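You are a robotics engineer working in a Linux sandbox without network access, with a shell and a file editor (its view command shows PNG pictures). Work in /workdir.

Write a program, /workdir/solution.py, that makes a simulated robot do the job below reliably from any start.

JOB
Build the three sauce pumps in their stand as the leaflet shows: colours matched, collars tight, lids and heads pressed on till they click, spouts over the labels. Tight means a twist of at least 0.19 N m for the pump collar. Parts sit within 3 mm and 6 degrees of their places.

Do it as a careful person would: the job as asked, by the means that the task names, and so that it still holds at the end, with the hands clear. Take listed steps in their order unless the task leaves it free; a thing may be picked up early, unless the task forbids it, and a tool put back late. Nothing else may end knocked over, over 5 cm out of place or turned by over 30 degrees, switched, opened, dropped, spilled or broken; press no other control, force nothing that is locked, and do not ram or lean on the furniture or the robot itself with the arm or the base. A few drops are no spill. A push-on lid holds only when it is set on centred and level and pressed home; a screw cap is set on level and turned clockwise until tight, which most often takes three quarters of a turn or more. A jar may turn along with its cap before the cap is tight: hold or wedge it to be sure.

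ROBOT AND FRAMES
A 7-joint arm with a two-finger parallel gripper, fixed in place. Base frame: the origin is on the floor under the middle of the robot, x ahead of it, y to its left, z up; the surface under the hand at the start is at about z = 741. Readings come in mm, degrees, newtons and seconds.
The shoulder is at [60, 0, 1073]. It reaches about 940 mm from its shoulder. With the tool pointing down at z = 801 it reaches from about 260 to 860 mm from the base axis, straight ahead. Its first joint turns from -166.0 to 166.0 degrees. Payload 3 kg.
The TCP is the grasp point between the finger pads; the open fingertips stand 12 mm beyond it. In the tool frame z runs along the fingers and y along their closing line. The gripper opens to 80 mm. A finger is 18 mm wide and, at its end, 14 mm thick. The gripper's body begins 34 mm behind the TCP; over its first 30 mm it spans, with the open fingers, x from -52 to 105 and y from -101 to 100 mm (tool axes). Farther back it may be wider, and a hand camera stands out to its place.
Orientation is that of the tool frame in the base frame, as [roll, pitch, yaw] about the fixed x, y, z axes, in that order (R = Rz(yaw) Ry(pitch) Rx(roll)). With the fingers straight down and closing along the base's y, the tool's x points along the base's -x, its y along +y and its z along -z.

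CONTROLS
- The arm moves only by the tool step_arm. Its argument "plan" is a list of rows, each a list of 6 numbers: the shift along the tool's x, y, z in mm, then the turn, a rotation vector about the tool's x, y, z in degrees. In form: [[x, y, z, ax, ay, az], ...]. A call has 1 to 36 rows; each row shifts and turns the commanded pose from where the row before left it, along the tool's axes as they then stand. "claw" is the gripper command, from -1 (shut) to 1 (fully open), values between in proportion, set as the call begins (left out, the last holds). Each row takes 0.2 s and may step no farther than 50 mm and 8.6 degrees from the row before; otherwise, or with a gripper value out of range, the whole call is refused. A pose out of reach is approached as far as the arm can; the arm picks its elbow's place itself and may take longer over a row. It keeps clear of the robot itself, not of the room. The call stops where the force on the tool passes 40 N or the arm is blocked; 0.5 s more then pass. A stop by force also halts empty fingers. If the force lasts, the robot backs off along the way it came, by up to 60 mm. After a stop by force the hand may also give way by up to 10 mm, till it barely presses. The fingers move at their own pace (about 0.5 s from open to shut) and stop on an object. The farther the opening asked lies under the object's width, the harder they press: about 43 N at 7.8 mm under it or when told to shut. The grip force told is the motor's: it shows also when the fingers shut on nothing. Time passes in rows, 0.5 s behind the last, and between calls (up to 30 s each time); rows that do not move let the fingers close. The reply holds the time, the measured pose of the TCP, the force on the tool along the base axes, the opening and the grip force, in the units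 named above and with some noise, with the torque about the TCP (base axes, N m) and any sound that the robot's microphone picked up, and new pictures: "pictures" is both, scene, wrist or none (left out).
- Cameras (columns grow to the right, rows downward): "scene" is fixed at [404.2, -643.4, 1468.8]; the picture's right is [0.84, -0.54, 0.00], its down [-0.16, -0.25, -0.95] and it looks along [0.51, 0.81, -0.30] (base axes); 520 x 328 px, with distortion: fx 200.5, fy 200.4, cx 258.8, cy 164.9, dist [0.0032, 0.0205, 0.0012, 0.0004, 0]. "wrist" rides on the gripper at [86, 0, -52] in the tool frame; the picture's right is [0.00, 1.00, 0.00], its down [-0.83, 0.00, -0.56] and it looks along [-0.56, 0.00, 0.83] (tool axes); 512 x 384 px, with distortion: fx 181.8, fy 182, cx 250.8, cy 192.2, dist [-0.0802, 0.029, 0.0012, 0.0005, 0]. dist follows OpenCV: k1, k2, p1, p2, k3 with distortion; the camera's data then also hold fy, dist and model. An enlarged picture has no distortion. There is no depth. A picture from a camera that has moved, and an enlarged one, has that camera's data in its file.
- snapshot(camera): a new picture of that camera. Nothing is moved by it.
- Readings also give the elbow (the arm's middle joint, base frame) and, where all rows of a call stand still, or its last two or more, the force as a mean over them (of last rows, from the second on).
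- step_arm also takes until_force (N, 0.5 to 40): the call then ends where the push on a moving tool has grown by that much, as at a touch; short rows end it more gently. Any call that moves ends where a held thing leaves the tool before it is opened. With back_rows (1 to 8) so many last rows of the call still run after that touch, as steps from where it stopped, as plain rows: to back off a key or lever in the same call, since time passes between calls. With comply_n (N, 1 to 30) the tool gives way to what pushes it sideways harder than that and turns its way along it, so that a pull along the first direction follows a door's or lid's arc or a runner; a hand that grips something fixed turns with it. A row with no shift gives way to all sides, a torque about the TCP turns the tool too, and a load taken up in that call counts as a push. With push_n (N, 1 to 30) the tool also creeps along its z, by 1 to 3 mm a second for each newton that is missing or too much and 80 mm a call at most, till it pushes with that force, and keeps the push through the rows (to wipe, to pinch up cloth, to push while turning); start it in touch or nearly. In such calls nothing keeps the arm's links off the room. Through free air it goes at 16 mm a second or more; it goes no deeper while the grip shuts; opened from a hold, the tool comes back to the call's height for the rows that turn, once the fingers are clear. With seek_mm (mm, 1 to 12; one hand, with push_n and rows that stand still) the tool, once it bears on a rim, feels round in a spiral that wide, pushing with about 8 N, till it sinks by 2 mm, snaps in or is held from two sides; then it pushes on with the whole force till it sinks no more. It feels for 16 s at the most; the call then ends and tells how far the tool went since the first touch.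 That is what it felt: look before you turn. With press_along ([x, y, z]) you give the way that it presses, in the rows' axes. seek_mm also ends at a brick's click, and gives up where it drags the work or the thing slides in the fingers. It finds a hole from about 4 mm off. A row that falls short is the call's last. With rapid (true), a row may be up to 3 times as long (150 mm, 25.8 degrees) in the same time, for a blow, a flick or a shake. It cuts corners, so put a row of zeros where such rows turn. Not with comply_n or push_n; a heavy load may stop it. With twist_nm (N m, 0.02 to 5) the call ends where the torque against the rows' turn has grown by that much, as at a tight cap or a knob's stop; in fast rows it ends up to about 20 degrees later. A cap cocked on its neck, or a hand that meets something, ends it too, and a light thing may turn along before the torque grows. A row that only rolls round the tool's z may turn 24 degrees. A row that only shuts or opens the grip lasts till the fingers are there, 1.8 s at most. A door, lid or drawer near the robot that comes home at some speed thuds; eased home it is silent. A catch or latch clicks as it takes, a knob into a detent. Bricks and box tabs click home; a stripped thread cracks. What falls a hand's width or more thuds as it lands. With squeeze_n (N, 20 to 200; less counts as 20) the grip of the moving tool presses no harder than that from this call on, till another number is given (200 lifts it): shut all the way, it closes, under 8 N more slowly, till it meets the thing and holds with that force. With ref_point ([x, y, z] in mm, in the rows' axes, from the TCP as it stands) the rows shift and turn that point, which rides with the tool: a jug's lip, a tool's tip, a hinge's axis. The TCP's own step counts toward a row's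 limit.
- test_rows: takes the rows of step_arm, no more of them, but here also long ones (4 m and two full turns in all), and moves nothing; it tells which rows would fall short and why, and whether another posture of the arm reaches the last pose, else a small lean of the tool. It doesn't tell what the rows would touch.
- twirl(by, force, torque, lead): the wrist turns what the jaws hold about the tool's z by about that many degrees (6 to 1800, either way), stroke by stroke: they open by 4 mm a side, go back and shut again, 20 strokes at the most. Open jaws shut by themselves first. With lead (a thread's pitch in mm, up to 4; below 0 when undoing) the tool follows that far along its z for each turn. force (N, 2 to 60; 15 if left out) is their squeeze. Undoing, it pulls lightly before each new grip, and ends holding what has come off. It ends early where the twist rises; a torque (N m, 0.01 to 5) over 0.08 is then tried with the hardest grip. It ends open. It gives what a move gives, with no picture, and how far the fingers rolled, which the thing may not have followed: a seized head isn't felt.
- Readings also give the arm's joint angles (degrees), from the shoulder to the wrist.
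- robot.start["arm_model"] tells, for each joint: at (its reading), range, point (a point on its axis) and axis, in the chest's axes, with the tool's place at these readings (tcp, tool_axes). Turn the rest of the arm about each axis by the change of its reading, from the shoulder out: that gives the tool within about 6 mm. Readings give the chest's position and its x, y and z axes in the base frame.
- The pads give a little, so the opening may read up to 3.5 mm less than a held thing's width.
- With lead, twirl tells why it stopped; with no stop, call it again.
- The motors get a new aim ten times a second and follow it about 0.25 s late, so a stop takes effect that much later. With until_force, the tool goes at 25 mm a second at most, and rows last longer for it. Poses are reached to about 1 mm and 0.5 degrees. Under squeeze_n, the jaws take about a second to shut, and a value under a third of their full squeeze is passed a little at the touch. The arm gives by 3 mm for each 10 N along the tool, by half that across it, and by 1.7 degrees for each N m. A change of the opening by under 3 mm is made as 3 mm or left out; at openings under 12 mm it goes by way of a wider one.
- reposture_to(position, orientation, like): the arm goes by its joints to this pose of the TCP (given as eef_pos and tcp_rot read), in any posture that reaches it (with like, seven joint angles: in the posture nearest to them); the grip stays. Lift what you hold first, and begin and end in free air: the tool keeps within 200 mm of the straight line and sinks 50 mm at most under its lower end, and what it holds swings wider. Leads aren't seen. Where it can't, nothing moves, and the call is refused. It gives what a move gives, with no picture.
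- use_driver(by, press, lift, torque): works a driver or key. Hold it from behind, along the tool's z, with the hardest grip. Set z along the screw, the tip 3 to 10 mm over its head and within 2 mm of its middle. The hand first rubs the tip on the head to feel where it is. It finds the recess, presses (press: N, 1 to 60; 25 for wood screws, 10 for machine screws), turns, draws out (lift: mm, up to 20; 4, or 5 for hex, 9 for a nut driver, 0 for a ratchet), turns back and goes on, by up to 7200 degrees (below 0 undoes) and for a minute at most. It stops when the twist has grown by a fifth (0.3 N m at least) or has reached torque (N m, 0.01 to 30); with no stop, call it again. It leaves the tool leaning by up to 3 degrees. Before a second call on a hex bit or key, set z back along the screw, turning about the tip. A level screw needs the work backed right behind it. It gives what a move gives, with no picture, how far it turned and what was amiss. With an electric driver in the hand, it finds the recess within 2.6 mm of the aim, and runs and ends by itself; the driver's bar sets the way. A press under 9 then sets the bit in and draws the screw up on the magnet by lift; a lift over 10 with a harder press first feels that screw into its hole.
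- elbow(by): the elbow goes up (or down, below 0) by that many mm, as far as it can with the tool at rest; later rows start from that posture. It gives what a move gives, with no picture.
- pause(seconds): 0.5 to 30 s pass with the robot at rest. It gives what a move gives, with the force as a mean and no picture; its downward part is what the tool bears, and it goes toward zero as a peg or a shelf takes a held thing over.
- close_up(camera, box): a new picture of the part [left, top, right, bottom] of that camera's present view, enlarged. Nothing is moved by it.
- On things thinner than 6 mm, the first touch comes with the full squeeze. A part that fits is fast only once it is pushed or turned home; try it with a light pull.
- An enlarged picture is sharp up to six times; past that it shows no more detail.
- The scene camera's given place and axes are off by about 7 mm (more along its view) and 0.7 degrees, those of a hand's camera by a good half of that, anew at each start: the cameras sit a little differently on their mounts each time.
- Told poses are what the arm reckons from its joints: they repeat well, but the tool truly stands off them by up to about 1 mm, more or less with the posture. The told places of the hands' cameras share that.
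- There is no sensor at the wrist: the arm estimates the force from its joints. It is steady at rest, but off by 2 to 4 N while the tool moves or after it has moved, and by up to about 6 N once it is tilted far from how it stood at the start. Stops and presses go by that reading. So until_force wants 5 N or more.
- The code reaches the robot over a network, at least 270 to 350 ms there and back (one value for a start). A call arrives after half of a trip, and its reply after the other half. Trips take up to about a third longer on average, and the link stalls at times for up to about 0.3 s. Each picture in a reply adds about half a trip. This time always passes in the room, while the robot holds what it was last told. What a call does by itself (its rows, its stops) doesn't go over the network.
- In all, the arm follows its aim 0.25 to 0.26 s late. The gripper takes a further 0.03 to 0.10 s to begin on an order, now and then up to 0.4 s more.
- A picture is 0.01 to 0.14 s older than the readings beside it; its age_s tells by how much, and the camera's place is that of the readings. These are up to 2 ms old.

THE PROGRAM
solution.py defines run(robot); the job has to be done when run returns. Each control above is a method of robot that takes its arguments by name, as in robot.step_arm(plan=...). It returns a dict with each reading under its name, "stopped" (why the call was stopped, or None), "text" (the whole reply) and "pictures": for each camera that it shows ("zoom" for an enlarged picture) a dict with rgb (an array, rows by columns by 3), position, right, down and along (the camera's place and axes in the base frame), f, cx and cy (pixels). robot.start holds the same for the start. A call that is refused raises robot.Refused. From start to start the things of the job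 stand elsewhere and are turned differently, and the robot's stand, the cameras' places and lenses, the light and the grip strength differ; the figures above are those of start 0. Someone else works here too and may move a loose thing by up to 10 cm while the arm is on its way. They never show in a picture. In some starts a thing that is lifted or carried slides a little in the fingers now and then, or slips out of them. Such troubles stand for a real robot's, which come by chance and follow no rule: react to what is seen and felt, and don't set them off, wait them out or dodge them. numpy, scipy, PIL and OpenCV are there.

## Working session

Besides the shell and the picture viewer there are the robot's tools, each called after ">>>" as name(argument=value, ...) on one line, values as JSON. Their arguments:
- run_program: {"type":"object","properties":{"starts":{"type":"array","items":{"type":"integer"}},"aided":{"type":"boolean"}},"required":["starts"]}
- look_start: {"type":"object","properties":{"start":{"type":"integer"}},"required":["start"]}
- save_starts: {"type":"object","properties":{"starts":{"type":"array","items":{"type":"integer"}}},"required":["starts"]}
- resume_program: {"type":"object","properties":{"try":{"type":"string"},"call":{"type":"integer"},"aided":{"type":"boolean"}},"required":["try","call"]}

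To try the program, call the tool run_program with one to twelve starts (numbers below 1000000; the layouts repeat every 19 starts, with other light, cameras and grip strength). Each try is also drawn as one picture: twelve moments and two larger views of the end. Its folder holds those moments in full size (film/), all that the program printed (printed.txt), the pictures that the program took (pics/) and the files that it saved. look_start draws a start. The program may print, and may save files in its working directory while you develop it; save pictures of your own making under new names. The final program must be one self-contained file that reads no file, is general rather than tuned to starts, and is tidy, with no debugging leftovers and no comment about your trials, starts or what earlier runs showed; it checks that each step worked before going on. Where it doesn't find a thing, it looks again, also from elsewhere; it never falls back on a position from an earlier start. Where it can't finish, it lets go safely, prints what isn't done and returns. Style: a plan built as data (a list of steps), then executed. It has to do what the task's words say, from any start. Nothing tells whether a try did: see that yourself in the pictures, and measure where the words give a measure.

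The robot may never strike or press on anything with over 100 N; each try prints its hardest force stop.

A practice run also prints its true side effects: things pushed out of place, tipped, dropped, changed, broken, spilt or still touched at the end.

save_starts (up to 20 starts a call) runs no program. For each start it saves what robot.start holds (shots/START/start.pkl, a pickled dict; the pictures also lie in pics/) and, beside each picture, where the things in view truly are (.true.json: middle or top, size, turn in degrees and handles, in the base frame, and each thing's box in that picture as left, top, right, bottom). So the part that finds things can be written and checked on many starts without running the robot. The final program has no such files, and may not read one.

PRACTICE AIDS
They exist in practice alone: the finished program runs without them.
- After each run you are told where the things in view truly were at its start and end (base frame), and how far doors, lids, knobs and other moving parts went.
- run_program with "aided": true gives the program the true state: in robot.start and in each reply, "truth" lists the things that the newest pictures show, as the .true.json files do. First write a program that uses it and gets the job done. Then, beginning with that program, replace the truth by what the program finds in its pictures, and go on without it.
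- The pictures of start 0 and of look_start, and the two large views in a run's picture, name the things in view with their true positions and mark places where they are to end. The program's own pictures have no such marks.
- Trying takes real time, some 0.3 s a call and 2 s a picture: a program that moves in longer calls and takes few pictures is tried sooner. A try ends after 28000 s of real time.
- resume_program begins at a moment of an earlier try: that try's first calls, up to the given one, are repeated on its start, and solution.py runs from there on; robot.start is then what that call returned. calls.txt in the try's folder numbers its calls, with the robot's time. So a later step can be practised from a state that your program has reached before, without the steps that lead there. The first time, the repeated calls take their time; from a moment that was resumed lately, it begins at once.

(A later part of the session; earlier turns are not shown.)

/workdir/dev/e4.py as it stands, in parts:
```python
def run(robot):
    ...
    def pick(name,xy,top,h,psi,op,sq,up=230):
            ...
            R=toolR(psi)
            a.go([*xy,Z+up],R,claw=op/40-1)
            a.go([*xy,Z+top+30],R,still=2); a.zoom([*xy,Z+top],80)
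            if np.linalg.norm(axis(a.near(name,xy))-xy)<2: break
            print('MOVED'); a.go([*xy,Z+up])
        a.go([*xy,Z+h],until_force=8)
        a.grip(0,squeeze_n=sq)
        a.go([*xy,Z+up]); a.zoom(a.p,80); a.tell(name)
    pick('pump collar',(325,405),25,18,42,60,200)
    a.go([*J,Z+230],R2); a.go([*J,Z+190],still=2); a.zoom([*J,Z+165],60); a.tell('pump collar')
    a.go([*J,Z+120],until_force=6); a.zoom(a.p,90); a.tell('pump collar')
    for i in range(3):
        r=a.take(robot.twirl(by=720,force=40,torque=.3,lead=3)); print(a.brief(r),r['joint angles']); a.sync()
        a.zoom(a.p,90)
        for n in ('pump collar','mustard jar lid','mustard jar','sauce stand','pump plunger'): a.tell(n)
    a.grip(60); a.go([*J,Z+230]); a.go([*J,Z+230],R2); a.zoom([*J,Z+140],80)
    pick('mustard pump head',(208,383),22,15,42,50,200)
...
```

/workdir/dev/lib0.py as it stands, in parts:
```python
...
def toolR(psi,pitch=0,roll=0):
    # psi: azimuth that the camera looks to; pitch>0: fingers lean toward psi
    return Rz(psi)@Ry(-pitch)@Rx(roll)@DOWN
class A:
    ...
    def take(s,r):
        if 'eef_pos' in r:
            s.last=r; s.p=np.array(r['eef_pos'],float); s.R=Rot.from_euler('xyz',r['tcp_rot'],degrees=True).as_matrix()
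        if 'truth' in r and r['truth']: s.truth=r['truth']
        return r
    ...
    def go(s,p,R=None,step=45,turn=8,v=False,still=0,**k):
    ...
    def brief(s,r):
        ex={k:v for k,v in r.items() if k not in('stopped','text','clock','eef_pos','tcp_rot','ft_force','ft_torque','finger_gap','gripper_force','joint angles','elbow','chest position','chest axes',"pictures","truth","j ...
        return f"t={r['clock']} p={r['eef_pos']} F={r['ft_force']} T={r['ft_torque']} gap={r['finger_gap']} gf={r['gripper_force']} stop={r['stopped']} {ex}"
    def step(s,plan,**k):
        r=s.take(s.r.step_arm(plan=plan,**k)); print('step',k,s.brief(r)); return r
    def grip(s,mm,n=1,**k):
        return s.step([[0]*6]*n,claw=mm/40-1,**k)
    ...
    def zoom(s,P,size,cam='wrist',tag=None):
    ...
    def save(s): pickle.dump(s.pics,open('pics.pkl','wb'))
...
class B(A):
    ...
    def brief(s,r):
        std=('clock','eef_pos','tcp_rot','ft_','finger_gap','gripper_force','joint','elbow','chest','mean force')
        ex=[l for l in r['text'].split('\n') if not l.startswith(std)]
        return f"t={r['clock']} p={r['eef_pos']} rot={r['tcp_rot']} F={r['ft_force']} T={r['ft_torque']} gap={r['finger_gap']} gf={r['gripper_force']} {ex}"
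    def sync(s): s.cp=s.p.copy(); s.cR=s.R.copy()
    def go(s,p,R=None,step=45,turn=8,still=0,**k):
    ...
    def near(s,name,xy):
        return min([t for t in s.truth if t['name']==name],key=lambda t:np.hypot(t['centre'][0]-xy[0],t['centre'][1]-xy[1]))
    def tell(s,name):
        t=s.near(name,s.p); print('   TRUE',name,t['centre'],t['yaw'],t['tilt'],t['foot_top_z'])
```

View /workdir/v/a.png

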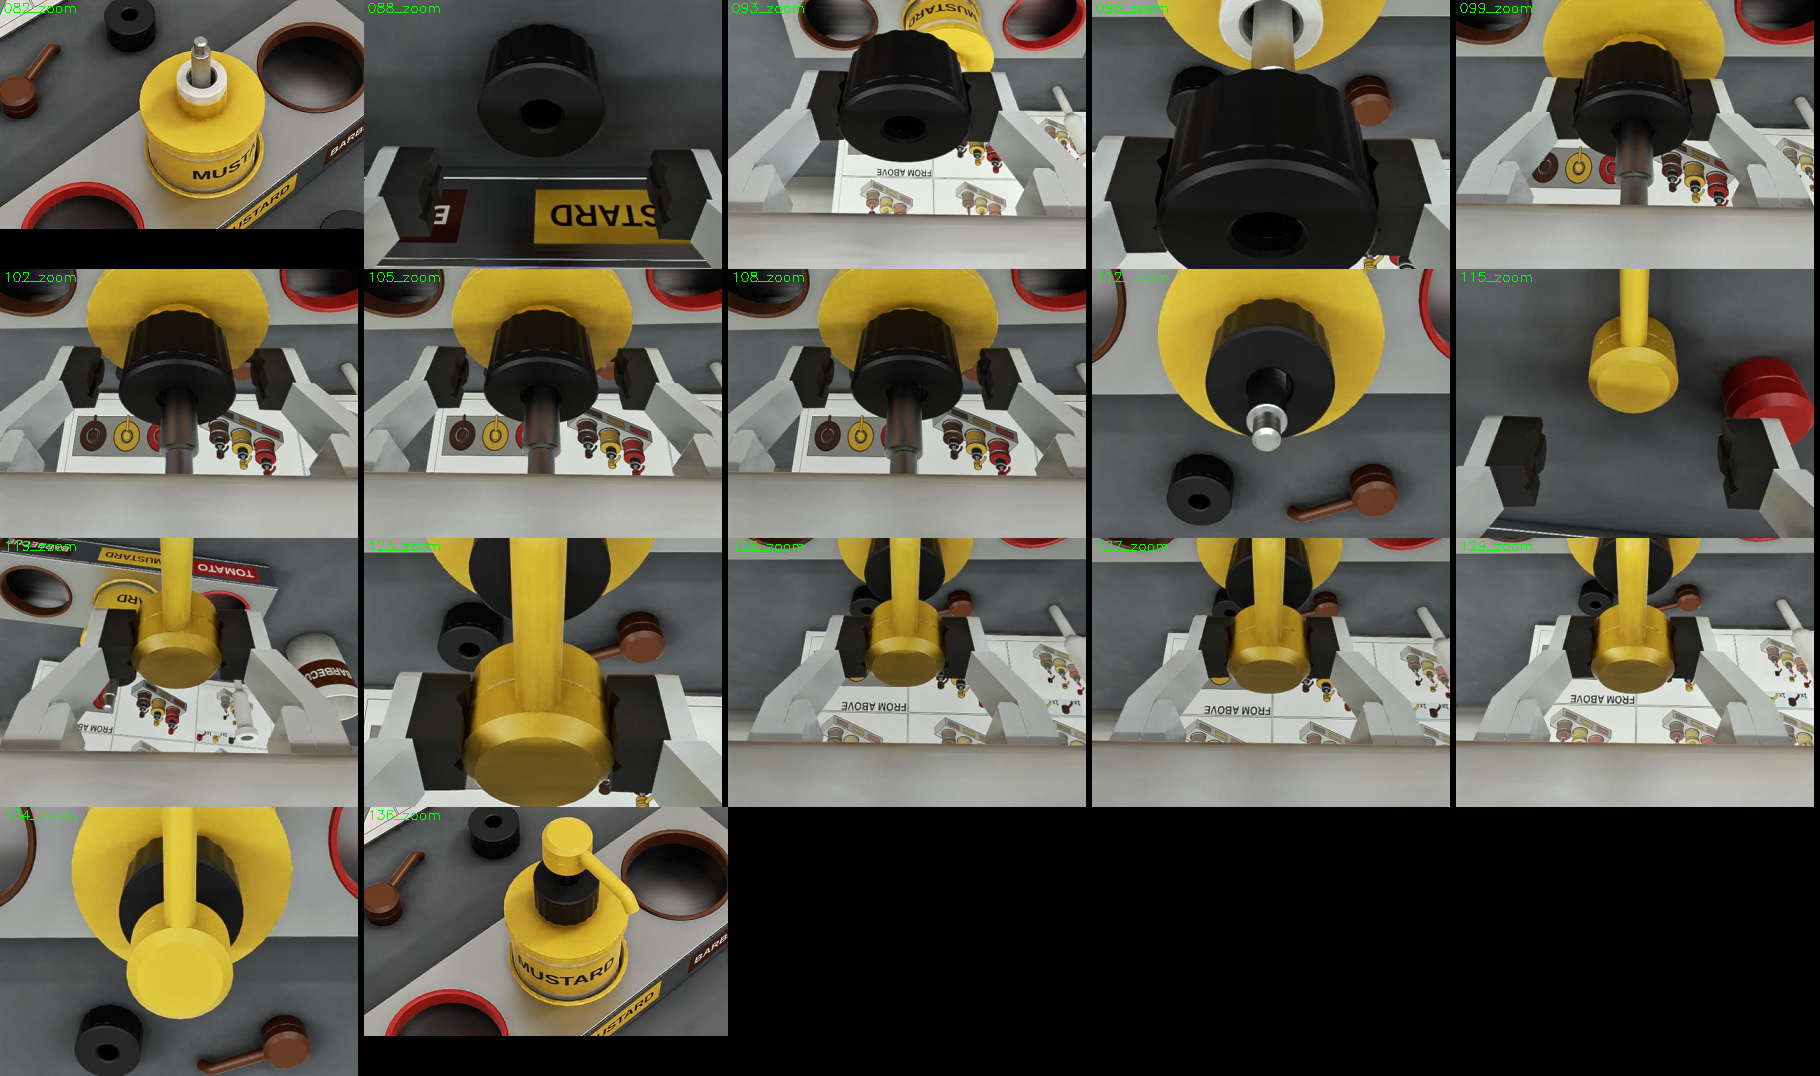

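```bash
cd /workdir && python3 - <<'E'
s=open('dev/e4.py').read()
i=s.index("    pick('pump collar'")
s=s[:i]+'''    pick('pump collar',(325,405),25,26,42,60,200)
    a.go([*J,Z+230],R2); a.go([*J,Z+230],toolR(42+90));a.go([*J,Z+230],toolR(42+170)); a.go([*J,Z+198],still=2); a.tell('pump collar')
    a.go([*J,Z+120],until_force=6); a.zoom(a.p,90); a.tell('pump collar')
    for k in range(3):
        for i in range(3):
            r=a.step([[0,0,0,0,0,15]]*6,push_n=20,twist_nm=.35); print(r['joint angles'])
            for n in ('pump collar','mustard jar lid','sauce stand'): a.tell(n)
            if r['stopped']: break
        a.zoom(a.p,90)
        if r['stopped']: break
        a.grip(56); a.step([[0,0,0,0,0,-22.5]]*12); a.grip(0)
    for i in range(4):
        r=a.step([[0,0,0,0,0,3]]*4,push_n=20)
        for n in ('pump collar','mustard jar lid','sauce stand'): a.tell(n)
    a.zoom(a.p,90)
    a.grip(56)
    a.save()
'''
open('dev/e5.py','w').write(s)
E
cat dev/lib0.py dev/e5.py > solution.py
```

```text
(no output)
```

>>> resume_program(try="runs/006_start6", call=65, aided=true)

```text
start 6: the program ran to its end; ended at 164 s after 37 calls; force stops 0; side effects: pump plunger mustard is still touched; picture: runs/008_start6/film.png
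truly, at the start (base frame, mm): sauce stand middle [384.0, 508.0, 773.0], turned -48.0 degrees; tomato jar middle [101.0, 801.0, 797.0], turned 29.0 degrees; pump barrel middle [278.0, 353.0, 806.0], turned -178.0 degrees; pump plunger middle [342.0, 261.0, 802.0], turned -63.0 degrees; mustard jar middle [135.0, 658.0, 797.0], turned 179.0 degrees; pump barrel middle [379.0, 761.0, 806.0], turned -67.0 degrees; pump plunger middle [369.0, 207.0, 802.0], turned -63.0 degrees; barbecue jar middle [257.0, 792.0, 797.0], turned -20.0 degrees; pump barrel middle [32.0, 512.0, 806.0], turned 167.0 degrees; pump plunger middle [396.0, 154.0, 802.0], turned -63.0 degrees; tomato jar lid middle [493.0, 249.0, 762.0], turned 136.0 degrees; pump collar middle [524.0, 572.0, 762.0], turned 119.0 degrees; tomato pump head middle [207.0, 467.0, 760.0], turned 148.0 degrees; mustard jar lid middle [597.0, 367.0, 762.0], turned 128.0 degrees; pump collar middle [325.0, 405.0, 762.0], turned -67.0 degrees; mustard pump head middle [208.0, 383.0, 760.0], turned -38.0 degrees
truly, at the end (base frame, mm): sauce stand middle [384.0, 508.0, 773.0], turned -48.0 degrees; tomato jar middle [101.0, 801.0, 797.0], turned 29.0 degrees; pump plunger middle [342.0, 261.0, 802.0], turned -63.0 degrees; mustard jar middle [383.0, 509.0, 803.0], turned 130.0 degrees; pump barrel middle [379.0, 761.0, 806.0], turned -67.0 degrees; pump plunger middle [384.0, 509.0, 868.0], turned -19.0 degrees; barbecue jar middle [257.0, 792.0, 797.0], turned -20.0 degrees; pump barrel middle [32.0, 512.0, 806.0], turned 167.0 degrees; pump plunger middle [396.0, 154.0, 802.0], turned -63.0 degrees; tomato jar lid middle [493.0, 249.0, 762.0], turned 136.0 degrees; pump collar middle [524.0, 572.0, 762.0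], turned 119.0 degrees; tomato pump head middle [207.0, 467.0, 760.0], turned 148.0 degrees; mustard jar lid middle [383.0, 509.0, 857.0], turned 125.0 degrees; pump collar middle [383.0, 509.0, 871.0], turned -171.0 degrees; mustard pump head middle [208.0, 383.0, 760.0], turned -38.0 degrees; pump collar middle [406.0, 319.0, 762.0], turned -41.0 degrees
RUE sauce stand [384.0, 508.0, 773.0] -48.0 0 [749.0, 796.0]
step {'claw': 0.3999999999999999} t=147.0 p=[384.2, 509.1, 880.1] rot=[179.9, -0.4, 122.8] F=[-0.8, 0.6, 0.4] T=[-0.08, -0.04, -0.02] gap=56.4 gf=0.1 []
step {} t=150.2 p=[384.9, 510.5, 879.8] rot=[-179.5, -0.7, 31.9] F=[-2.3, -1.8, 20.5] T=[0.18, -0.2, 0.04] gap=56.4 gf=0.0 []
step {'claw': -1.0} t=151.4 p=[385.4, 510.3, 879.8] rot=[-179.4, -0.5, 31.8] F=[0.2, -3.2, 20.8] T=[0.24, -0.04, 0.04] gap=40.3 gf=30.3 []
step {'push_n': 20, 'twist_nm': 0.35} t=153.8 p=[384.4, 509.0, 880.0] rot=[-179.7, -0.5, -19.2] F=[-1.7, 0.8, 0.0] T=[-0.26, -0.17, 0.09] gap=40.3 gf=29.8 ['stopped in row 4: the torque grew by the amount asked; the commanded pose is now the measured one']
[27.5, 28.0, 31.1, 115.2, -22.0, 42.0, -88.7]
   TRUE pump collar [383.0, 510.0, 871.0] -123.0 0 [859.0, 884.0]
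   TRUE mustard jar lid [383.0, 510.0, 857.0] 127.0 0 [844.0, 870.0]
   TRUE sauce stand [384.0, 508.0, 773.0] -48.0 0 [749.0, 796.0]
step {'push_n': 20} t=155.9 p=[384.8, 509.1, 879.7] rot=[-179.8, -0.7, -31.2] F=[-2.8, -6.8, 18.8] T=[-0.39, 0.19, 0.13] gap=40.3 gf=30.1 []
   TRUE pump collar [384.0, 510.0, 871.0] -135.0 0 [858.0, 883.0]
   TRUE mustard jar lid [384.0, 510.0, 857.0] 126.0 0 [844.0, 869.0]
   TRUE sauce stand [384.0, 508.0, 773.0] -48.0 0 [749.0, 796.0]
step {'push_n': 20} t=157.6 p=[384.7, 509.0, 879.6] rot=[-179.9, -0.6, -42.9] F=[-3.8, -8.7, 22.6] T=[-0.36, 0.06, 0.15] gap=40.3 gf=29.7 []
   TRUE pump collar [384.0, 510.0, 871.0] -147.0 0 [858.0, 883.0]
   TRUE mustard jar lid [384.0, 510.0, 857.0] 126.0 0 [844.0, 870.0]
   TRUE sauce stand [384.0, 508.0, 773.0] -48.0 0 [749.0, 796.0]
step {'push_n': 20} t=159.2 p=[384.7, 508.8, 879.5] rot=[-179.9, -0.4, -55.3] F=[-3.4, -6.5, 18.5] T=[-0.48, -0.09, 0.13] gap=40.3 gf=29.9 []
   TRUE pump collar [384.0, 510.0, 871.0] -159.0 0 [858.0, 883.0]
   TRUE mustard jar lid [384.0, 510.0, 857.0] 125.0 0 [844.0, 870.0]
   TRUE sauce stand [384.0, 508.0, 773.0] -48.0 0 [749.0, 796.0]
step {'push_n': 20} t=160.8 p=[384.3, 508.7, 879.3] rot=[-179.7, -0.4, -67.0] F=[-6.2, -9.5, 20.6] T=[-0.39, -0.03, 0.2] gap=40.3 gf=29.9 []
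   TRUE pump collar [384.0, 510.0, 871.0] -171.0 0 [858.0, 883.0]
   TRUE mustard jar lid [384.0, 510.0, 857.0] 125.0 0 [844.0, 870.0]
   TRUE sauce stand [384.0, 508.0, 773.0] -48.0 0 [749.0, 796.0]
step {'claw': 0.3999999999999999} t=163.4 p=[384.1, 508.5, 880.4] rot=[-179.7, -0.4, -67.2] F=[-0.5, 1.5, 2.6] T=[-0.16, -0.17, 0.07] gap=56.1 gf=0.1 []
```

```bash
cd /workdir; R=$(ls -d runs/* | tail -1); grep -v -E "^go .*\] \{\} .*\[\]$" $R/printed.txt | sed 's/the force on the tool changed by as much as was asked; the commanded pose now lies on the row.s line, as far along as the tool got/UF/'
```

```text
go [325.  405.  979.4] {'claw': 0.5} err [-0.2  0.1 -0.8] t=99.8 p=[324.8, 405.1, 978.6] rot=[180.0, 0.1, -138.0] F=[-2.7, -0.4, 1.0] T=[0.09, -0.22, -0.01] gap=60.1 gf=0.1 []
go [325.  405.  775.4] {'until_force': 8} err [-0.4  1.1 -0.8] t=104.2 p=[324.6, 406.1, 774.6] rot=[179.8, 0.1, -138.0] F=[-0.1, 1.7, 0.6] T=[-0.05, 0.03, 0.16] gap=60.1 gf=0.1 []
step {'claw': -1.0, 'squeeze_n': 200} t=106.0 p=[324.7, 406.0, 774.8] rot=[179.8, 0.1, -138.0] F=[0.0, 1.7, 0.6] T=[-0.05, 0.04, 0.15] gap=40.6 gf=30.1 []
   TRUE pump collar [324.0, 405.0, 966.0] -67.0 0 [954.0, 979.0]
   TRUE pump collar [385.0, 510.0, 935.0] 103.0 0 [922.0, 948.0]
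go [383.5 508.8 869.4] {'until_force': 6} err [ 0.4  0.3 20.3] t=120.9 p=[383.9, 509.1, 889.7] rot=[-179.9, -0.2, 31.5] F=[-0.6, 0.1, -0.9] T=[-0.06, -0.06, 0.13] gap=40.3 gf=29.4 ["stopped in row 2: UF"]
   TRUE pump collar [385.0, 510.0, 877.0] 106.0 2 [864.0, 890.0]
step {'push_n': 20, 'twist_nm': 0.35} t=123.6 p=[383.0, 510.3, 887.7] rot=[-180.0, 0.0, -58.3] F=[-5.6, -3.3, 18.6] T=[-0.36, 0.09, 0.01] gap=40.3 gf=29.3 []
[38.8, 24.9, 19.5, 115.2, -12.2, 41.8, -55.9]
   TRUE pump collar [384.0, 509.0, 875.0] 16.0 0 [863.0, 888.0]
   TRUE mustard jar lid [384.0, 509.0, 857.0] 134.0 0 [844.0, 870.0]
   TRUE sauce stand [384.0, 508.0, 773.0] -48.0 0 [749.0, 796.0]
step {'push_n': 20, 'twist_nm': 0.35} t=126.0 p=[384.6, 509.8, 886.8] rot=[-179.8, 0.4, -147.9] F=[-2.7, -6.7, 19.2] T=[-0.25, -0.12, 0.08] gap=40.3 gf=29.6 []
[53.2, 23.7, 4.6, 115.5, -3.4, 40.7, 27.8]
   TRUE pump collar [384.0, 509.0, 874.0] -74.0 0 [862.0, 887.0]
   TRUE mustard jar lid [384.0, 509.0, 857.0] 134.0 0 [844.0, 870.0]
   TRUE sauce stand [384.0, 508.0, 773.0] -48.0 0 [749.0, 796.0]
step {'push_n': 20, 'twist_nm': 0.35} t=128.1 p=[384.4, 509.2, 885.9] rot=[-179.9, 0.1, 121.8] F=[-3.4, -8.4, 17.2] T=[-0.21, 0.01, 0.02] gap=40.3 gf=29.0 []
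[67.2, 24.1, -10.0, 115.3, 6.1, 41.3, 111.6]
   TRUE pump collar [384.0, 510.0, 874.0] -164.0 0 [861.0, 886.0]
   TRUE mustard jar lid [384.0, 510.0, 857.0] 134.0 0 [844.0, 870.0]
   TRUE sauce stand [384.0, 508.0, 773.0] -48.0 0 [749.0, 796.0]
step {'claw': 0.3999999999999999} t=130.2 p=[384.1, 509.1, 885.1] rot=[-179.9, 0.1, 121.8] F=[-2.1, 0.1, -0.8] T=[0.05, -0.2, 0.02] gap=56.1 gf=0.0 []
step {} t=133.5 p=[383.6, 510.3, 879.9] rot=[-180.0, -0.4, 32.4] F=[-0.7, -1.0, 7.1] T=[0.1, 0.0, 0.05] gap=56.1 gf=0.1 []
step {'claw': -1.0} t=135.3 p=[384.1, 509.3, 880.0] rot=[-179.8, -0.3, 32.2] F=[-1.6, -1.7, 8.0] T=[-0.06, 0.11, 0.07] gap=40.3 gf=29.5 []
step {'push_n': 20, 'twist_nm': 0.35} t=138.1 p=[384.2, 509.2, 879.3] rot=[180.0, -0.2, -57.5] F=[-3.8, -4.2, 16.3] T=[-0.34, 0.05, 0.1] gap=40.3 gf=30.0 []
[36.2, 26.3, 22.1, 115.0, -14.9, 41.4, -55.1]
   TRUE pump collar [384.0, 509.0, 873.0] 107.0 0 [860.0, 886.0]
   TRUE mustard jar lid [384.0, 509.0, 857.0] 132.0 0 [844.0, 870.0]
   TRUE sauce stand [384.0, 508.0, 773.0] -48.0 0 [749.0, 796.0]
step {'push_n': 20, 'twist_nm': 0.35} t=140.9 p=[383.7, 510.0, 879.3] rot=[179.8, 0.2, -147.3] F=[-4.4, -6.3, 19.0] T=[-0.23, -0.04, 0.22] gap=40.3 gf=30.4 []
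[50.8, 24.6, 6.9, 115.6, -4.3, 39.9, 27.8]
   TRUE pump collar [384.0, 510.0, 872.0] 18.0 0 [860.0, 885.0]
   TRUE mustard jar lid [384.0, 510.0, 857.0] 125.0 0 [844.0, 870.0]
   TRUE sauce stand [384.0, 508.0, 773.0] -48.0 0 [749.0, 796.0]
step {'push_n': 20, 'twist_nm': 0.35} t=144.3 p=[383.9, 509.7, 879.4] rot=[179.6, -0.4, 122.6] F=[-5.8, -6.9, 19.2] T=[-0.18, 0.02, 0.11] gap=40.3 gf=30.2 []
[65.6, 24.5, -8.2, 115.8, 5.6, 39.5, 111.1]
   TRUE pump collar [384.0, 510.0, 872.0] -72.0 0 [859.0, 884.0]
   TRUE mustard jar lid [384.0, 510.0, 857.0] 123.0 0 [844.0, 870.0]
   TRUE sauce stand [384.0, 508.0, 773.0] -48.0 0 [749.0, 796.0]
step {'claw': 0.3999999999999999} t=147.0 p=[384.2, 509.1, 880.1] rot=[179.9, -0.4, 122.8] F=[-0.8, 0.6, 0.4] T=[-0.08, -0.04, -0.02] gap=56.4 gf=0.1 []
step {} t=150.2 p=[384.9, 510.5, 879.8] rot=[-179.5, -0.7, 31.9] F=[-2.3, -1.8, 20.5] T=[0.18, -0.2, 0.04] gap=56.4 gf=0.0 []
step {'claw': -1.0} t=151.4 p=[385.4, 510.3, 879.8] rot=[-179.4, -0.5, 31.8] F=[0.2, -3.2, 20.8] T=[0.24, -0.04, 0.04] gap=40.3 gf=30.3 []
step {'push_n': 20, 'twist_nm': 0.35} t=153.8 p=[384.4, 509.0, 880.0] rot=[-179.7, -0.5, -19.2] F=[-1.7, 0.8, 0.0] T=[-0.26, -0.17, 0.09] gap=40.3 gf=29.8 ['stopped in row 4: the torque grew by the amount asked; the commanded pose is now the measured one']
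[27.5, 28.0, 31.1, 115.2, -22.0, 42.0, -88.7]
   TRUE pump collar [383.0, 510.0, 871.0] -123.0 0 [859.0, 884.0]
   TRUE mustard jar lid [383.0, 510.0, 857.0] 127.0 0 [844.0, 870.0]
   TRUE sauce stand [384.0, 508.0, 773.0] -48.0 0 [749.0, 796.0]
step {'push_n': 20} t=155.9 p=[384.8, 509.1, 879.7] rot=[-179.8, -0.7, -31.2] F=[-2.8, -6.8, 18.8] T=[-0.39, 0.19, 0.13] gap=40.3 gf=30.1 []
   TRUE pump collar [384.0, 510.0, 871.0] -135.0 0 [858.0, 883.0]
   TRUE mustard jar lid [384.0, 510.0, 857.0] 126.0 0 [844.0, 869.0]
   TRUE sauce stand [384.0, 508.0, 773.0] -48.0 0 [749.0, 796.0]
step {'push_n': 20} t=157.6 p=[384.7, 509.0, 879.6] rot=[-179.9, -0.6, -42.9] F=[-3.8, -8.7, 22.6] T=[-0.36, 0.06, 0.15] gap=40.3 gf=29.7 []
   TRUE pump collar [384.0, 510.0, 871.0] -147.0 0 [858.0, 883.0]
   TRUE mustard jar lid [384.0, 510.0, 857.0] 126.0 0 [844.0, 870.0]
   TRUE sauce stand [384.0, 508.0, 773.0] -48.0 0 [749.0, 796.0]
step {'push_n': 20} t=159.2 p=[384.7, 508.8, 879.5] rot=[-179.9, -0.4, -55.3] F=[-3.4, -6.5, 18.5] T=[-0.48, -0.09, 0.13] gap=40.3 gf=29.9 []
   TRUE pump collar [384.0, 510.0, 871.0] -159.0 0 [858.0, 883.0]
   TRUE mustard jar lid [384.0, 510.0, 857.0] 125.0 0 [844.0, 870.0]
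   TRUE sauce stand [384.0, 508.0, 773.0] -48.0 0 [749.0, 796.0]
step {'push_n': 20} t=160.8 p=[384.3, 508.7, 879.3] rot=[-179.7, -0.4, -67.0] F=[-6.2, -9.5, 20.6] T=[-0.39, -0.03, 0.2] gap=40.3 gf=29.9 []
   TRUE pump collar [384.0, 510.0, 871.0] -171.0 0 [858.0, 883.0]
   TRUE mustard jar lid [384.0, 510.0, 857.0] 125.0 0 [844.0, 870.0]
   TRUE sauce stand [384.0, 508.0, 773.0] -48.0 0 [749.0, 796.0]
step {'claw': 0.3999999999999999} t=163.4 p=[384.1, 508.5, 880.4] rot=[-179.7, -0.4, -67.2] F=[-0.5, 1.5, 2.6] T=[-0.16, -0.17, 0.07] gap=56.1 gf=0.1 []
```

```bash
cd /workdir && python3 - <<'E'
s=open('dev/e4.py').read()
i=s.index("    pick('pump collar'")
s=s[:i]+'''    pick('pump collar',(325,405),25,27,42,60,200)
    r=a.take(robot.reposture_to(position=[*J,Z+230],orientation=[180,0,42+170-180],like=[57,10,0,120,0,45,-155])); print(a.brief(r),r['joint angles'])
    a.cp=np.array([*J,Z+230]); a.cR=toolR(42+170)
    a.go([*J,Z+198],still=2); a.tell('pump collar')
    a.go([*J,Z+120],until_force=6); a.tell('pump collar')
    z=a.p[2]
    def tell():
        print('      ',[(n,a.near(n,a.p)['yaw'],a.near(n,a.p)['foot_top_z']) for n in ('pump collar','mustard jar lid')],a.last['joint angles'])
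    for k in range(2):
        r=a.step([[0,0,8,0,0,0]]+[[0,0,3*23/360,0,0,23]]*13); tell()
        a.step([[0,0,-7,0,0,0]]); tell()
        a.step([[0]*6]*2+[[0,0,0,0,0,-23]]*13,claw=.4); tell()
        a.step([[0]*6]*3+[[0,0,-1,0,0,0]],claw=-1)
    a.step([[0,0,11,0,0,0]])
    for i in range(12):
        r=a.step([[0,0,0,0,0,5]]*3); tell()
        if r['ft_torque'][2]>.8: break
    a.zoom(a.p,90)
    a.step([[0,0,-10,0,0,0]]); tell()
    a.grip(56)
    a.step([[0,0,-40,0,0,0]]); tell()
    a.zoom([*J,Z+130],60)
    a.save()
'''
open('dev/e5.py','w').write(s)
E
cat dev/lib0.py dev/e5.py > solution.py
```

```text
(no output)
```

>>> resume_program(try="runs/006_start6", call=65, aided=true)

```text
start 6: the program ran to its end; ended at 162 s after 38 calls; force stops 0; side effects: none; picture: runs/009_start6/film.png
truly, at the start (base frame, mm): sauce stand middle [384.0, 508.0, 773.0], turned -48.0 degrees; tomato jar middle [101.0, 801.0, 797.0], turned 29.0 degrees; pump barrel middle [278.0, 353.0, 806.0], turned -178.0 degrees; pump plunger middle [342.0, 261.0, 802.0], turned -63.0 degrees; mustard jar middle [135.0, 658.0, 797.0], turned 179.0 degrees; pump barrel middle [379.0, 761.0, 806.0], turned -67.0 degrees; pump plunger middle [369.0, 207.0, 802.0], turned -63.0 degrees; barbecue jar middle [257.0, 792.0, 797.0], turned -20.0 degrees; pump barrel middle [32.0, 512.0, 806.0], turned 167.0 degrees; pump plunger middle [396.0, 154.0, 802.0], turned -63.0 degrees; tomato jar lid middle [493.0, 249.0, 762.0], turned 136.0 degrees; pump collar middle [524.0, 572.0, 762.0], turned 119.0 degrees; tomato pump head middle [207.0, 467.0, 760.0], turned 148.0 degrees; mustard jar lid middle [597.0, 367.0, 762.0], turned 128.0 degrees; pump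 collar middle [325.0, 405.0, 762.0], turned -67.0 degrees; mustard pump head middle [208.0, 383.0, 760.0], turned -38.0 degrees
truly, at the end (base frame, mm): sauce stand middle [384.0, 508.0, 773.0], turned -48.0 degrees; tomato jar middle [101.0, 801.0, 797.0], turned 29.0 degrees; pump barrel middle [383.0, 508.0, 822.0], turned 160.0 degrees; pump plunger middle [342.0, 261.0, 802.0], turned -63.0 degrees; mustard jar middle [384.0, 509.0, 803.0], turned 140.0 degrees; pump barrel middle [379.0, 761.0, 806.0], turned -67.0 degrees; pump plunger middle [383.0, 508.0, 868.0], turned 115.0 degrees; barbecue jar middle [257.0, 792.0, 797.0], turned -20.0 degrees; pump barrel middle [32.0, 512.0, 806.0], turned 167.0 degrees; pump plunger middle [396.0, 154.0, 802.0], turned -63.0 degrees; tomato jar lid middle [493.0, 249.0, 762.0], turned 136.0 degrees; pump collar middle [524.0, 572.0, 762.0], turned 119.0 degrees; tomato pump head middle [207.0, 467.0, 760.0], turned 148.0 degrees; mustard jar lid middle [384.0, 509.0, 857.0], turned 134.0 degrees; pump collar middle [384.0, 509.0, 876.0], turned 165.0 degrees; mustard pump head middle [208.0, 383.0, 760.0], turned -38.0 degrees
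=[-179.8, 0.0, -58.0] F=[-2.5, -1.8, 17.0] T=[-0.07, -0.13, 0.07] gap=11.2 gf=30.7 []
       [('pump collar', 165.0, [863.0, 888.0]), ('mustard jar lid', 134.0, [844.0, 870.0])] [79.6, 23.8, -22.9, 115.1, 13.1, 43.3, -73.1]
step {} t=150.6 p=[384.2, 509.8, 901.9] rot=[-179.6, 0.1, -72.9] F=[-1.8, -0.2, 16.0] T=[-0.17, -0.13, 0.07] gap=11.2 gf=29.9 []
       [('pump collar', 165.0, [863.0, 888.0]), ('mustard jar lid', 134.0, [844.0, 870.0])] [81.4, 24.1, -24.8, 115.1, 14.2, 43.4, -58.9]
step {} t=152.0 p=[384.2, 509.7, 901.8] rot=[-179.7, 0.3, -87.9] F=[-3.4, -1.9, 16.3] T=[-0.01, -0.27, 0.14] gap=11.2 gf=29.8 []
       [('pump collar', 165.0, [863.0, 888.0]), ('mustard jar lid', 134.0, [844.0, 870.0])] [84.8, 24.8, -28.4, 115.1, 16.7, 43.5, -45.6]
step {} t=153.4 p=[384.1, 509.9, 901.8] rot=[-179.7, 0.3, -102.9] F=[-2.2, -1.9, 16.9] T=[-0.1, -0.11, 0.14] gap=11.2 gf=30.6 []
       [('pump collar', 165.0, [863.0, 888.0]), ('mustard jar lid', 134.0, [844.0, 870.0])] [86.7, 25.3, -30.4, 115.0, 17.9, 43.9, -31.4]
step {} t=155.0 p=[384.2, 509.8, 901.7] rot=[-179.9, 0.3, -117.9] F=[-5.2, -2.7, 17.8] T=[0.04, -0.11, 0.2] gap=11.2 gf=29.8 []
       [('pump collar', 165.0, [863.0, 889.0]), ('mustard jar lid', 134.0, [844.0, 870.0])] [89.8, 26.3, -33.8, 114.8, 20.4, 44.5, -18.0]
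step {} t=156.5 p=[384.4, 509.7, 901.7] rot=[179.7, 0.4, -132.9] F=[-1.7, -1.0, 15.5] T=[0.02, 0.0, 0.03] gap=11.2 gf=29.9 []
       [('pump collar', 165.0, [863.0, 888.0]), ('mustard jar lid', 134.0, [844.0, 870.0])] [91.5, 26.8, -35.7, 114.8, 22.2, 44.7, -4.3]
step {} t=157.9 p=[384.4, 509.9, 901.6] rot=[179.8, 0.2, -147.8] F=[-2.7, -1.6, 16.4] T=[-0.02, -0.33, 0.01] gap=11.2 gf=29.9 []
       [('pump collar', 165.0, [863.0, 889.0]), ('mustard jar lid', 134.0, [844.0, 870.0])] [93.5, 27.5, -37.8, 114.6, 23.6, 45.3, 9.8]
step {} t=159.5 p=[383.2, 508.6, 902.9] rot=[179.9, -0.2, -147.9] F=[-2.5, 0.9, 0.4] T=[-0.06, -0.29, 0.05] gap=11.2 gf=29.6 []
       [('pump collar', 165.0, [863.0, 888.0]), ('mustard jar lid', 134.0, [844.0, 869.0])] [94.7, 27.7, -39.1, 114.5, 24.3, 46.1, 9.4]
step {'claw': 0.3999999999999999} t=160.7 p=[383.3, 508.6, 902.9] rot=[179.9, -0.2, -147.9] F=[-2.6, 1.0, 0.4] T=[-0.07, -0.29, 0.05] gap=56.4 gf=0.0 []
step {} t=161.7 p=[383.5, 509.3, 942.9] rot=[179.9, -0.2, -147.8] F=[-2.4, 0.4, -0.5] T=[0.03, -0.22, 0.03] gap=56.4 gf=0.0 []
       [('pump collar', 165.0, [863.0, 888.0]), ('mustard jar lid', 134.0, [844.0, 869.0])] [96.1, 23.5, -41.1, 113.7, 20.2, 50.1, 12.0]
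```

```bash
cd /workdir; R=$(ls -d runs/* | tail -1); cat $R/printed.txt | sed 's/the force on the tool changed by as much as was asked; the commanded pose now lies on the row.s line, as far along as the tool got/UF/' | head -42
```

```text
go [325.  405.  979.4] {'claw': 0.5} err [-0.2  0.1 -0.8] t=99.8 p=[324.8, 405.1, 978.6] rot=[180.0, 0.1, -138.0] F=[-2.7, -0.4, 1.0] T=[0.09, -0.22, -0.01] gap=60.1 gf=0.1 []
go [325.  405.  804.4] {} err [-0.1  0.7 -0.1] t=101.8 p=[324.9, 405.7, 804.3] rot=[179.8, 0.1, -138.0] F=[-1.9, -0.6, -0.5] T=[0.1, -0.2, 0.04] gap=60.1 gf=0.0 []
go [325.  405.  776.4] {'until_force': 8} err [-0.3  1.  -0.8] t=104.2 p=[324.7, 406.0, 775.6] rot=[179.8, 0.1, -138.0] F=[-0.1, 1.7, 0.5] T=[-0.06, 0.03, 0.14] gap=60.1 gf=0.1 []
step {'claw': -1.0, 'squeeze_n': 200} t=105.9 p=[324.7, 406.0, 775.8] rot=[179.8, 0.1, -138.0] F=[-0.1, 1.6, 0.8] T=[-0.05, 0.03, 0.14] gap=40.6 gf=30.1 []
go [325.  405.  979.4] {} err [-0.9  0.2  0.3] t=107.8 p=[324.1, 405.2, 979.7] rot=[179.8, 0.1, -138.0] F=[-1.5, -0.5, -0.8] T=[0.08, -0.1, -0.08] gap=40.6 gf=29.8 []
   TRUE pump collar [324.0, 405.0, 966.0] -67.0 0 [953.0, 978.0]
t=113.2 p=[383.1, 509.0, 979.5] rot=[-179.9, -0.1, 32.0] F=[-1.8, -0.7, -0.5] T=[0.09, -0.19, 0.0] gap=40.6 gf=30.1 [] [54.2, 14.9, 3.5, 113.1, -1.1, 52.0, -153.6]
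go [383.5 508.8 947.4] {} err [ 0.   0.1 -0.1] t=114.6 p=[383.5, 508.9, 947.3] rot=[-179.9, -0.1, 31.9] F=[-1.5, -0.2, 0.2] T=[0.04, -0.08, 0.08] gap=40.6 gf=30.2 []
   TRUE pump collar [385.0, 510.0, 933.0] 103.0 0 [921.0, 946.0]
go [383.5 508.8 869.4] {'until_force': 6} err [ 0.3  0.6 40.4] t=117.4 p=[383.8, 509.4, 909.8] rot=[-179.9, -0.1, 31.9] F=[-0.9, 0.9, 1.5] T=[-0.06, -0.07, 0.04] gap=40.6 gf=30.0 ["stopped in row 2: UF"]
   TRUE pump collar [385.0, 510.0, 896.0] 104.0 2 [882.0, 909.0]
step {} t=121.3 p=[383.9, 509.0, 898.9] rot=[180.0, -0.1, 93.6] F=[-0.8, 1.4, -0.7] T=[-0.15, -0.04, -0.01] gap=40.3 gf=29.5 []
       [('pump collar', 167.0, [872.0, 899.0]), ('mustard jar lid', 135.0, [844.0, 869.0])] [109.4, 37.4, -56.2, 113.2, 40.4, 51.3, 118.1]
step {} t=122.3 p=[383.8, 509.0, 906.5] rot=[180.0, -0.1, 93.0] F=[-1.5, 0.5, -1.8] T=[-0.03, -0.1, -0.1] gap=40.3 gf=29.3 []
       [('pump collar', 166.0, [879.0, 907.0]), ('mustard jar lid', 135.0, [844.0, 869.0])] [109.9, 36.7, -56.8, 113.2, 39.5, 52.0, 119.2]
step {'claw': 0.4} t=126.3 p=[383.5, 508.6, 905.7] rot=[179.8, -0.1, 32.3] F=[-2.3, -0.2, -1.2] T=[0.09, -0.22, 0.04] gap=56.4 gf=0.1 []
       [('pump collar', 166.0, [863.0, 888.0]), ('mustard jar lid', 135.0, [844.0, 869.0])] [64.2, 21.6, -6.9, 115.4, 3.4, 43.2, -156.9]
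step {'claw': -1} t=128.3 p=[383.4, 508.9, 906.8] rot=[179.8, 0.0, 31.8] F=[-0.9, 0.4, -1.2] T=[0.01, -0.08, 0.02] gap=10.8 gf=29.8 []
step {} t=132.0 p=[384.1, 509.8, 904.7] rot=[179.8, -0.3, 93.3] F=[-1.7, 1.9, 17.1] T=[-0.35, -0.12, 0.04] gap=10.8 gf=30.1 []
       [('pump collar', 165.0, [863.0, 888.0]), ('mustard jar lid', 135.0, [844.0, 869.0])] [110.8, 38.0, -58.0, 112.9, 41.4, 52.3, 117.8]
step {} t=133.0 p=[383.8, 509.5, 904.8] rot=[179.7, 0.0, 92.9] F=[-0.6, 2.9, 4.2] T=[-0.12, -0.14, 0.07] gap=10.8 gf=30.2 []
       [('pump collar', 165.0, [863.0, 888.0]), ('mustard jar lid', 135.0, [844.0, 870.0])] [111.1, 38.1, -58.2, 113.0, 41.2, 52.4, 118.5]
step {'claw': 0.4} t=137.4 p=[383.4, 509.4, 903.6] rot=[179.9, 0.1, 32.4] F=[0.1, 0.7, 0.9] T=[0.01, 0.02, 0.04] gap=55.5 gf=0.0 []
       [('pump collar', 165.0, [863.0, 888.0]), ('mustard jar lid', 135.0, [844.0, 869.0])] [65.5, 22.0, -8.2, 115.3, 4.5, 43.1, -157.8]
step {'claw': -1} t=139.3 p=[383.8, 508.8, 904.0] rot=[180.0, 0.1, 32.0] F=[-0.7, 1.2, 0.4] T=[-0.07, -0.05, 0.0] gap=11.2 gf=30.5 []
step {} t=140.3 p=[384.2, 509.8, 902.6] rot=[-179.9, -0.2, 32.0] F=[-2.5, -3.1, 20.5] T=[-0.12, -0.07, 0.04] gap=11.2 gf=30.1 []
step {} t=141.7 p=[384.0, 510.0, 902.5] rot=[-179.7, -0.2, 17.2] F=[-0.8, -1.9, 15.9] T=[-0.26, -0.07, 0.09] gap=11.2 gf=30.0 []
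       [('pump collar', 165.0, [863.0, 888.0]), ('mustard jar lid', 135.0, [844.0, 870.0])] [66.9, 22.3, -9.7, 115.3, 5.6, 42.5, -143.4]
step {} t=143.2 p=[384.1, 509.9, 902.4] rot=[-179.7, -0.4, 1.9] F=[-2.1, -2.7, 16.7] T=[-0.12, -0.2, 0.02] gap=11.2 gf=29.9 []
       [('pump collar', 165.0, [863.0, 889.0]), ('mustard jar lid', 135.0, [844.0, 870.0])] [68.9, 22.4, -11.7, 115.4, 6.4, 42.4, -128.6]
step {} t=144.7 p=[384.0, 509.8, 902.3] rot=[-179.7, -0.3, -12.9] F=[-2.1, -2.1, 14.5] T=[-0.07, -0.02, 0.0] gap=11.2 gf=30.1 []
       [('pump collar', 165.0, [863.0, 888.0]), ('mustard jar lid', 134.0, [844.0, 869.0])] [72.4, 22.7, -15.4, 115.4, 8.5, 42.6, -115.2]
step {} t=146.2 p=[383.9, 509.7, 902.2] rot=[-179.7, -0.1, -27.8] F=[-1.1, -2.0, 15.6] T=[-0.23, 0.07, 0.05] gap=11.2 gf=29.9 []
       [('pump collar', 165.0, [863.0, 888.0]), ('mustard jar lid', 134.0, [844.0, 869.0])] [74.1, 22.9, -17.2, 115.3, 9.6, 42.8, -101.1]
step {} t=147.8 p=[384.5, 509.7, 902.0] rot=[-179.8, 0.1, -43.0] F=[-2.7, -2.6, 15.7] T=[-0.05, -0.12, 0.11] gap=11.2 gf=29.9 []
       [('pump collar', 165.0, [863.0, 889.0]), ('mustard jar lid', 134.0, [844.0, 870.0])] [77.7, 23.5, -21.0, 115.1, 12.1, 43.2, -87.5]
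step {} t=149.2 p=[384.3, 509.8, 902.0] rot=[-179.8, 0.0, -58.0] F=[-2.5, -1.8, 17.0] T=[-0.07, -0.13, 0.07] gap=11.2 gf=30.7 []
       [('pump collar', 165.0, [863.0, 888.0]), ('mustard jar lid', 134.0, [844.0, 870.0])] [79.6, 23.8, -22.9, 115.1, 13.1, 43.3, -73.1]
step {} t=150.6 p=[384.2, 509.8, 901.9] rot=[-179.6, 0.1, -72.9] F=[-1.8, -0.2, 16.0] T=[-0.17, -0.13, 0.07] gap=11.2 gf=29.9 []
       [('pump collar', 165.0, [863.0, 888.0]), ('mustard jar lid', 134.0, [844.0, 870.0])] [81.4, 24.1, -24.8, 115.1, 14.2, 43.4, -58.9]
step {} t=152.0 p=[384.2, 509.7, 901.8] rot=[-179.7, 0.3, -87.9] F=[-3.4, -1.9, 16.3] T=[-0.01, -0.27, 0.14] gap=11.2 gf=29.8 []
       [('pump collar', 165.0, [863.0, 888.0]), ('mustard jar lid', 134.0, [844.0, 870.0])] [84.8, 24.8, -28.4, 115.1, 16.7, 43.5, -45.6]
```

```bash
cd /workdir && python3 - <<'E'
s=open('dev/e5.py').read()
s=s.replace("""    a.go([*J,Z+198],still=2); a.tell('pump collar')
    a.go([*J,Z+120],until_force=6); a.tell('pump collar')
""","""    J=J-[1.2,.9]; a.cR=toolR(42+170)
    a.go([*J,Z+198],toolR(42+200),still=2); a.tell('pump collar')
    a.go([*J,Z+120],until_force=6); a.tell('pump collar')
    if a.p[2]>895:
        a.step([[0]*6]*2,push_n=10,seek_mm=3); a.tell('pump collar'); a.step([[0,0,-8,0,0,0]]); a.sync(); a.go([*J,Z+120],until_force=6)
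""")
open('dev/e5.py','w').write(s)
E
cat dev/lib0.py dev/e5.py > solution.py
```

```text
(no output)
```

>>> resume_program(try="runs/006_start6", call=65, aided=true)

```text
start 6: the program ran to its end; ended at 163 s after 38 calls; force stops 0; side effects: none; picture: runs/010_start6/film.png
truly, at the start (base frame, mm): sauce stand middle [384.0, 508.0, 773.0], turned -48.0 degrees; tomato jar middle [101.0, 801.0, 797.0], turned 29.0 degrees; pump barrel middle [278.0, 353.0, 806.0], turned -178.0 degrees; pump plunger middle [342.0, 261.0, 802.0], turned -63.0 degrees; mustard jar middle [135.0, 658.0, 797.0], turned 179.0 degrees; pump barrel middle [379.0, 761.0, 806.0], turned -67.0 degrees; pump plunger middle [369.0, 207.0, 802.0], turned -63.0 degrees; barbecue jar middle [257.0, 792.0, 797.0], turned -20.0 degrees; pump barrel middle [32.0, 512.0, 806.0], turned 167.0 degrees; pump plunger middle [396.0, 154.0, 802.0], turned -63.0 degrees; tomato jar lid middle [493.0, 249.0, 762.0], turned 136.0 degrees; pump collar middle [524.0, 572.0, 762.0], turned 119.0 degrees; tomato pump head middle [207.0, 467.0, 760.0], turned 148.0 degrees; mustard jar lid middle [597.0, 367.0, 762.0], turned 128.0 degrees; pump collar middle [325.0, 405.0, 762.0], turned -67.0 degrees; mustard pump head middle [208.0, 383.0, 760.0], turned -38.0 degrees
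truly, at the end (base frame, mm): sauce stand middle [384.0, 508.0, 773.0], turned -48.0 degrees; tomato jar middle [101.0, 801.0, 797.0], turned 29.0 degrees; pump barrel middle [383.0, 507.0, 822.0], turned 113.0 degrees; pump plunger middle [342.0, 261.0, 802.0], turned -63.0 degrees; mustard jar middle [382.0, 507.0, 803.0], turned 85.0 degrees; pump barrel middle [379.0, 761.0, 806.0], turned -67.0 degrees; pump plunger middle [383.0, 508.0, 868.0], turned 164.0 degrees; barbecue jar middle [257.0, 792.0, 797.0], turned -20.0 degrees; pump barrel middle [32.0, 512.0, 806.0], turned 167.0 degrees; pump plunger middle [396.0, 154.0, 802.0], turned -63.0 degrees; tomato jar lid middle [493.0, 249.0, 762.0], turned 136.0 degrees; pump collar middle [524.0, 572.0, 762.0], turned 119.0 degrees; tomato pump head middle [207.0, 467.0, 760.0], turned 148.0 degrees; mustard jar lid middle [382.0, 507.0, 857.0], turned 79.0 degrees; pump collar middle [382.0, 507.0, 870.0], turned 78.0 degrees; mustard pump head middle [208.0, 383.0, 760.0], turned -38.0 degrees
8] rot=[-179.8, -0.2, -28.0] F=[-2.6, -2.9, 16.2] T=[-0.21, 0.02, 0.0] gap=40.3 gf=30.4 []
       [('pump collar', 168.0, [858.0, 883.0]), ('mustard jar lid', 122.0, [844.0, 870.0])] [66.3, 24.1, -8.9, 115.7, 5.4, 40.4, -97.9]
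step {} t=151.0 p=[383.1, 509.5, 883.7] rot=[-179.8, 0.0, -43.1] F=[-2.2, -3.7, 15.7] T=[-0.2, 0.01, 0.06] gap=40.3 gf=30.3 []
       [('pump collar', 152.0, [858.0, 883.0]), ('mustard jar lid', 122.0, [844.0, 870.0])] [70.1, 24.4, -12.8, 115.6, 8.1, 40.6, -84.7]
step {} t=152.4 p=[383.1, 509.5, 883.5] rot=[-179.8, 0.0, -58.0] F=[-2.2, -2.3, 16.2] T=[-0.25, 0.06, 0.11] gap=40.3 gf=30.3 []
       [('pump collar', 138.0, [858.0, 883.0]), ('mustard jar lid', 122.0, [844.0, 870.0])] [72.0, 24.6, -14.9, 115.6, 9.4, 40.7, -70.6]
step {} t=153.8 p=[383.2, 509.5, 883.4] rot=[-179.8, 0.2, -72.7] F=[-2.1, -2.0, 16.2] T=[-0.34, 0.09, 0.26] gap=40.3 gf=30.7 []
       [('pump collar', 123.0, [857.0, 882.0]), ('mustard jar lid', 122.0, [844.0, 870.0])] [73.9, 24.8, -16.8, 115.6, 10.8, 40.7, -56.9]
step {} t=155.2 p=[382.7, 509.5, 883.4] rot=[-179.8, 0.3, -87.5] F=[-4.5, -3.9, 17.0] T=[-0.01, -0.1, 0.36] gap=40.3 gf=29.8 []
       [('pump collar', 108.0, [857.0, 882.0]), ('mustard jar lid', 109.0, [844.0, 870.0])] [77.8, 25.4, -20.8, 115.7, 13.4, 40.8, -43.8]
step {} t=156.7 p=[383.1, 509.0, 883.3] rot=[-179.9, 0.4, -102.4] F=[-3.0, -2.4, 13.5] T=[0.09, -0.01, 0.21] gap=40.3 gf=30.4 []
       [('pump collar', 93.0, [857.0, 882.0]), ('mustard jar lid', 95.0, [844.0, 870.0])] [79.7, 25.7, -22.8, 115.7, 14.9, 41.0, -29.9]
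step {} t=158.1 p=[383.6, 509.4, 883.1] rot=[-179.9, 0.6, -117.7] F=[-3.0, -1.1, 15.3] T=[-0.1, -0.27, 0.22] gap=40.3 gf=29.7 []
       [('pump collar', 78.0, [857.0, 883.0]), ('mustard jar lid', 80.0, [844.0, 870.0])] [81.8, 26.2, -25.0, 115.5, 16.4, 41.1, -15.7]
step {} t=159.6 p=[383.1, 507.4, 883.7] rot=[179.9, -0.1, -118.0] F=[-1.9, 1.2, 1.0] T=[-0.06, -0.17, -0.02] gap=40.3 gf=29.9 []
       [('pump collar', 78.0, [858.0, 883.0]), ('mustard jar lid', 79.0, [844.0, 871.0])] [81.7, 25.9, -25.0, 115.6, 16.2, 41.9, -15.3]
step {'claw': 0.3999999999999999} t=160.9 p=[382.4, 507.7, 884.2] rot=[179.9, -0.1, -118.0] F=[-2.0, 0.2, -0.7] T=[-0.02, -0.21, -0.02] gap=56.1 gf=0.1 []
step {} t=162.0 p=[382.2, 507.5, 925.0] rot=[179.9, 0.0, -118.0] F=[-0.7, 0.4, 0.2] T=[0.05, -0.06, -0.05] gap=56.1 gf=0.0 []
       [('pump collar', 78.0, [857.0, 882.0]), ('mustard jar lid', 79.0, [844.0, 869.0])] [84.4, 21.8, -28.2, 115.1, 14.1, 46.4, -13.8]
```

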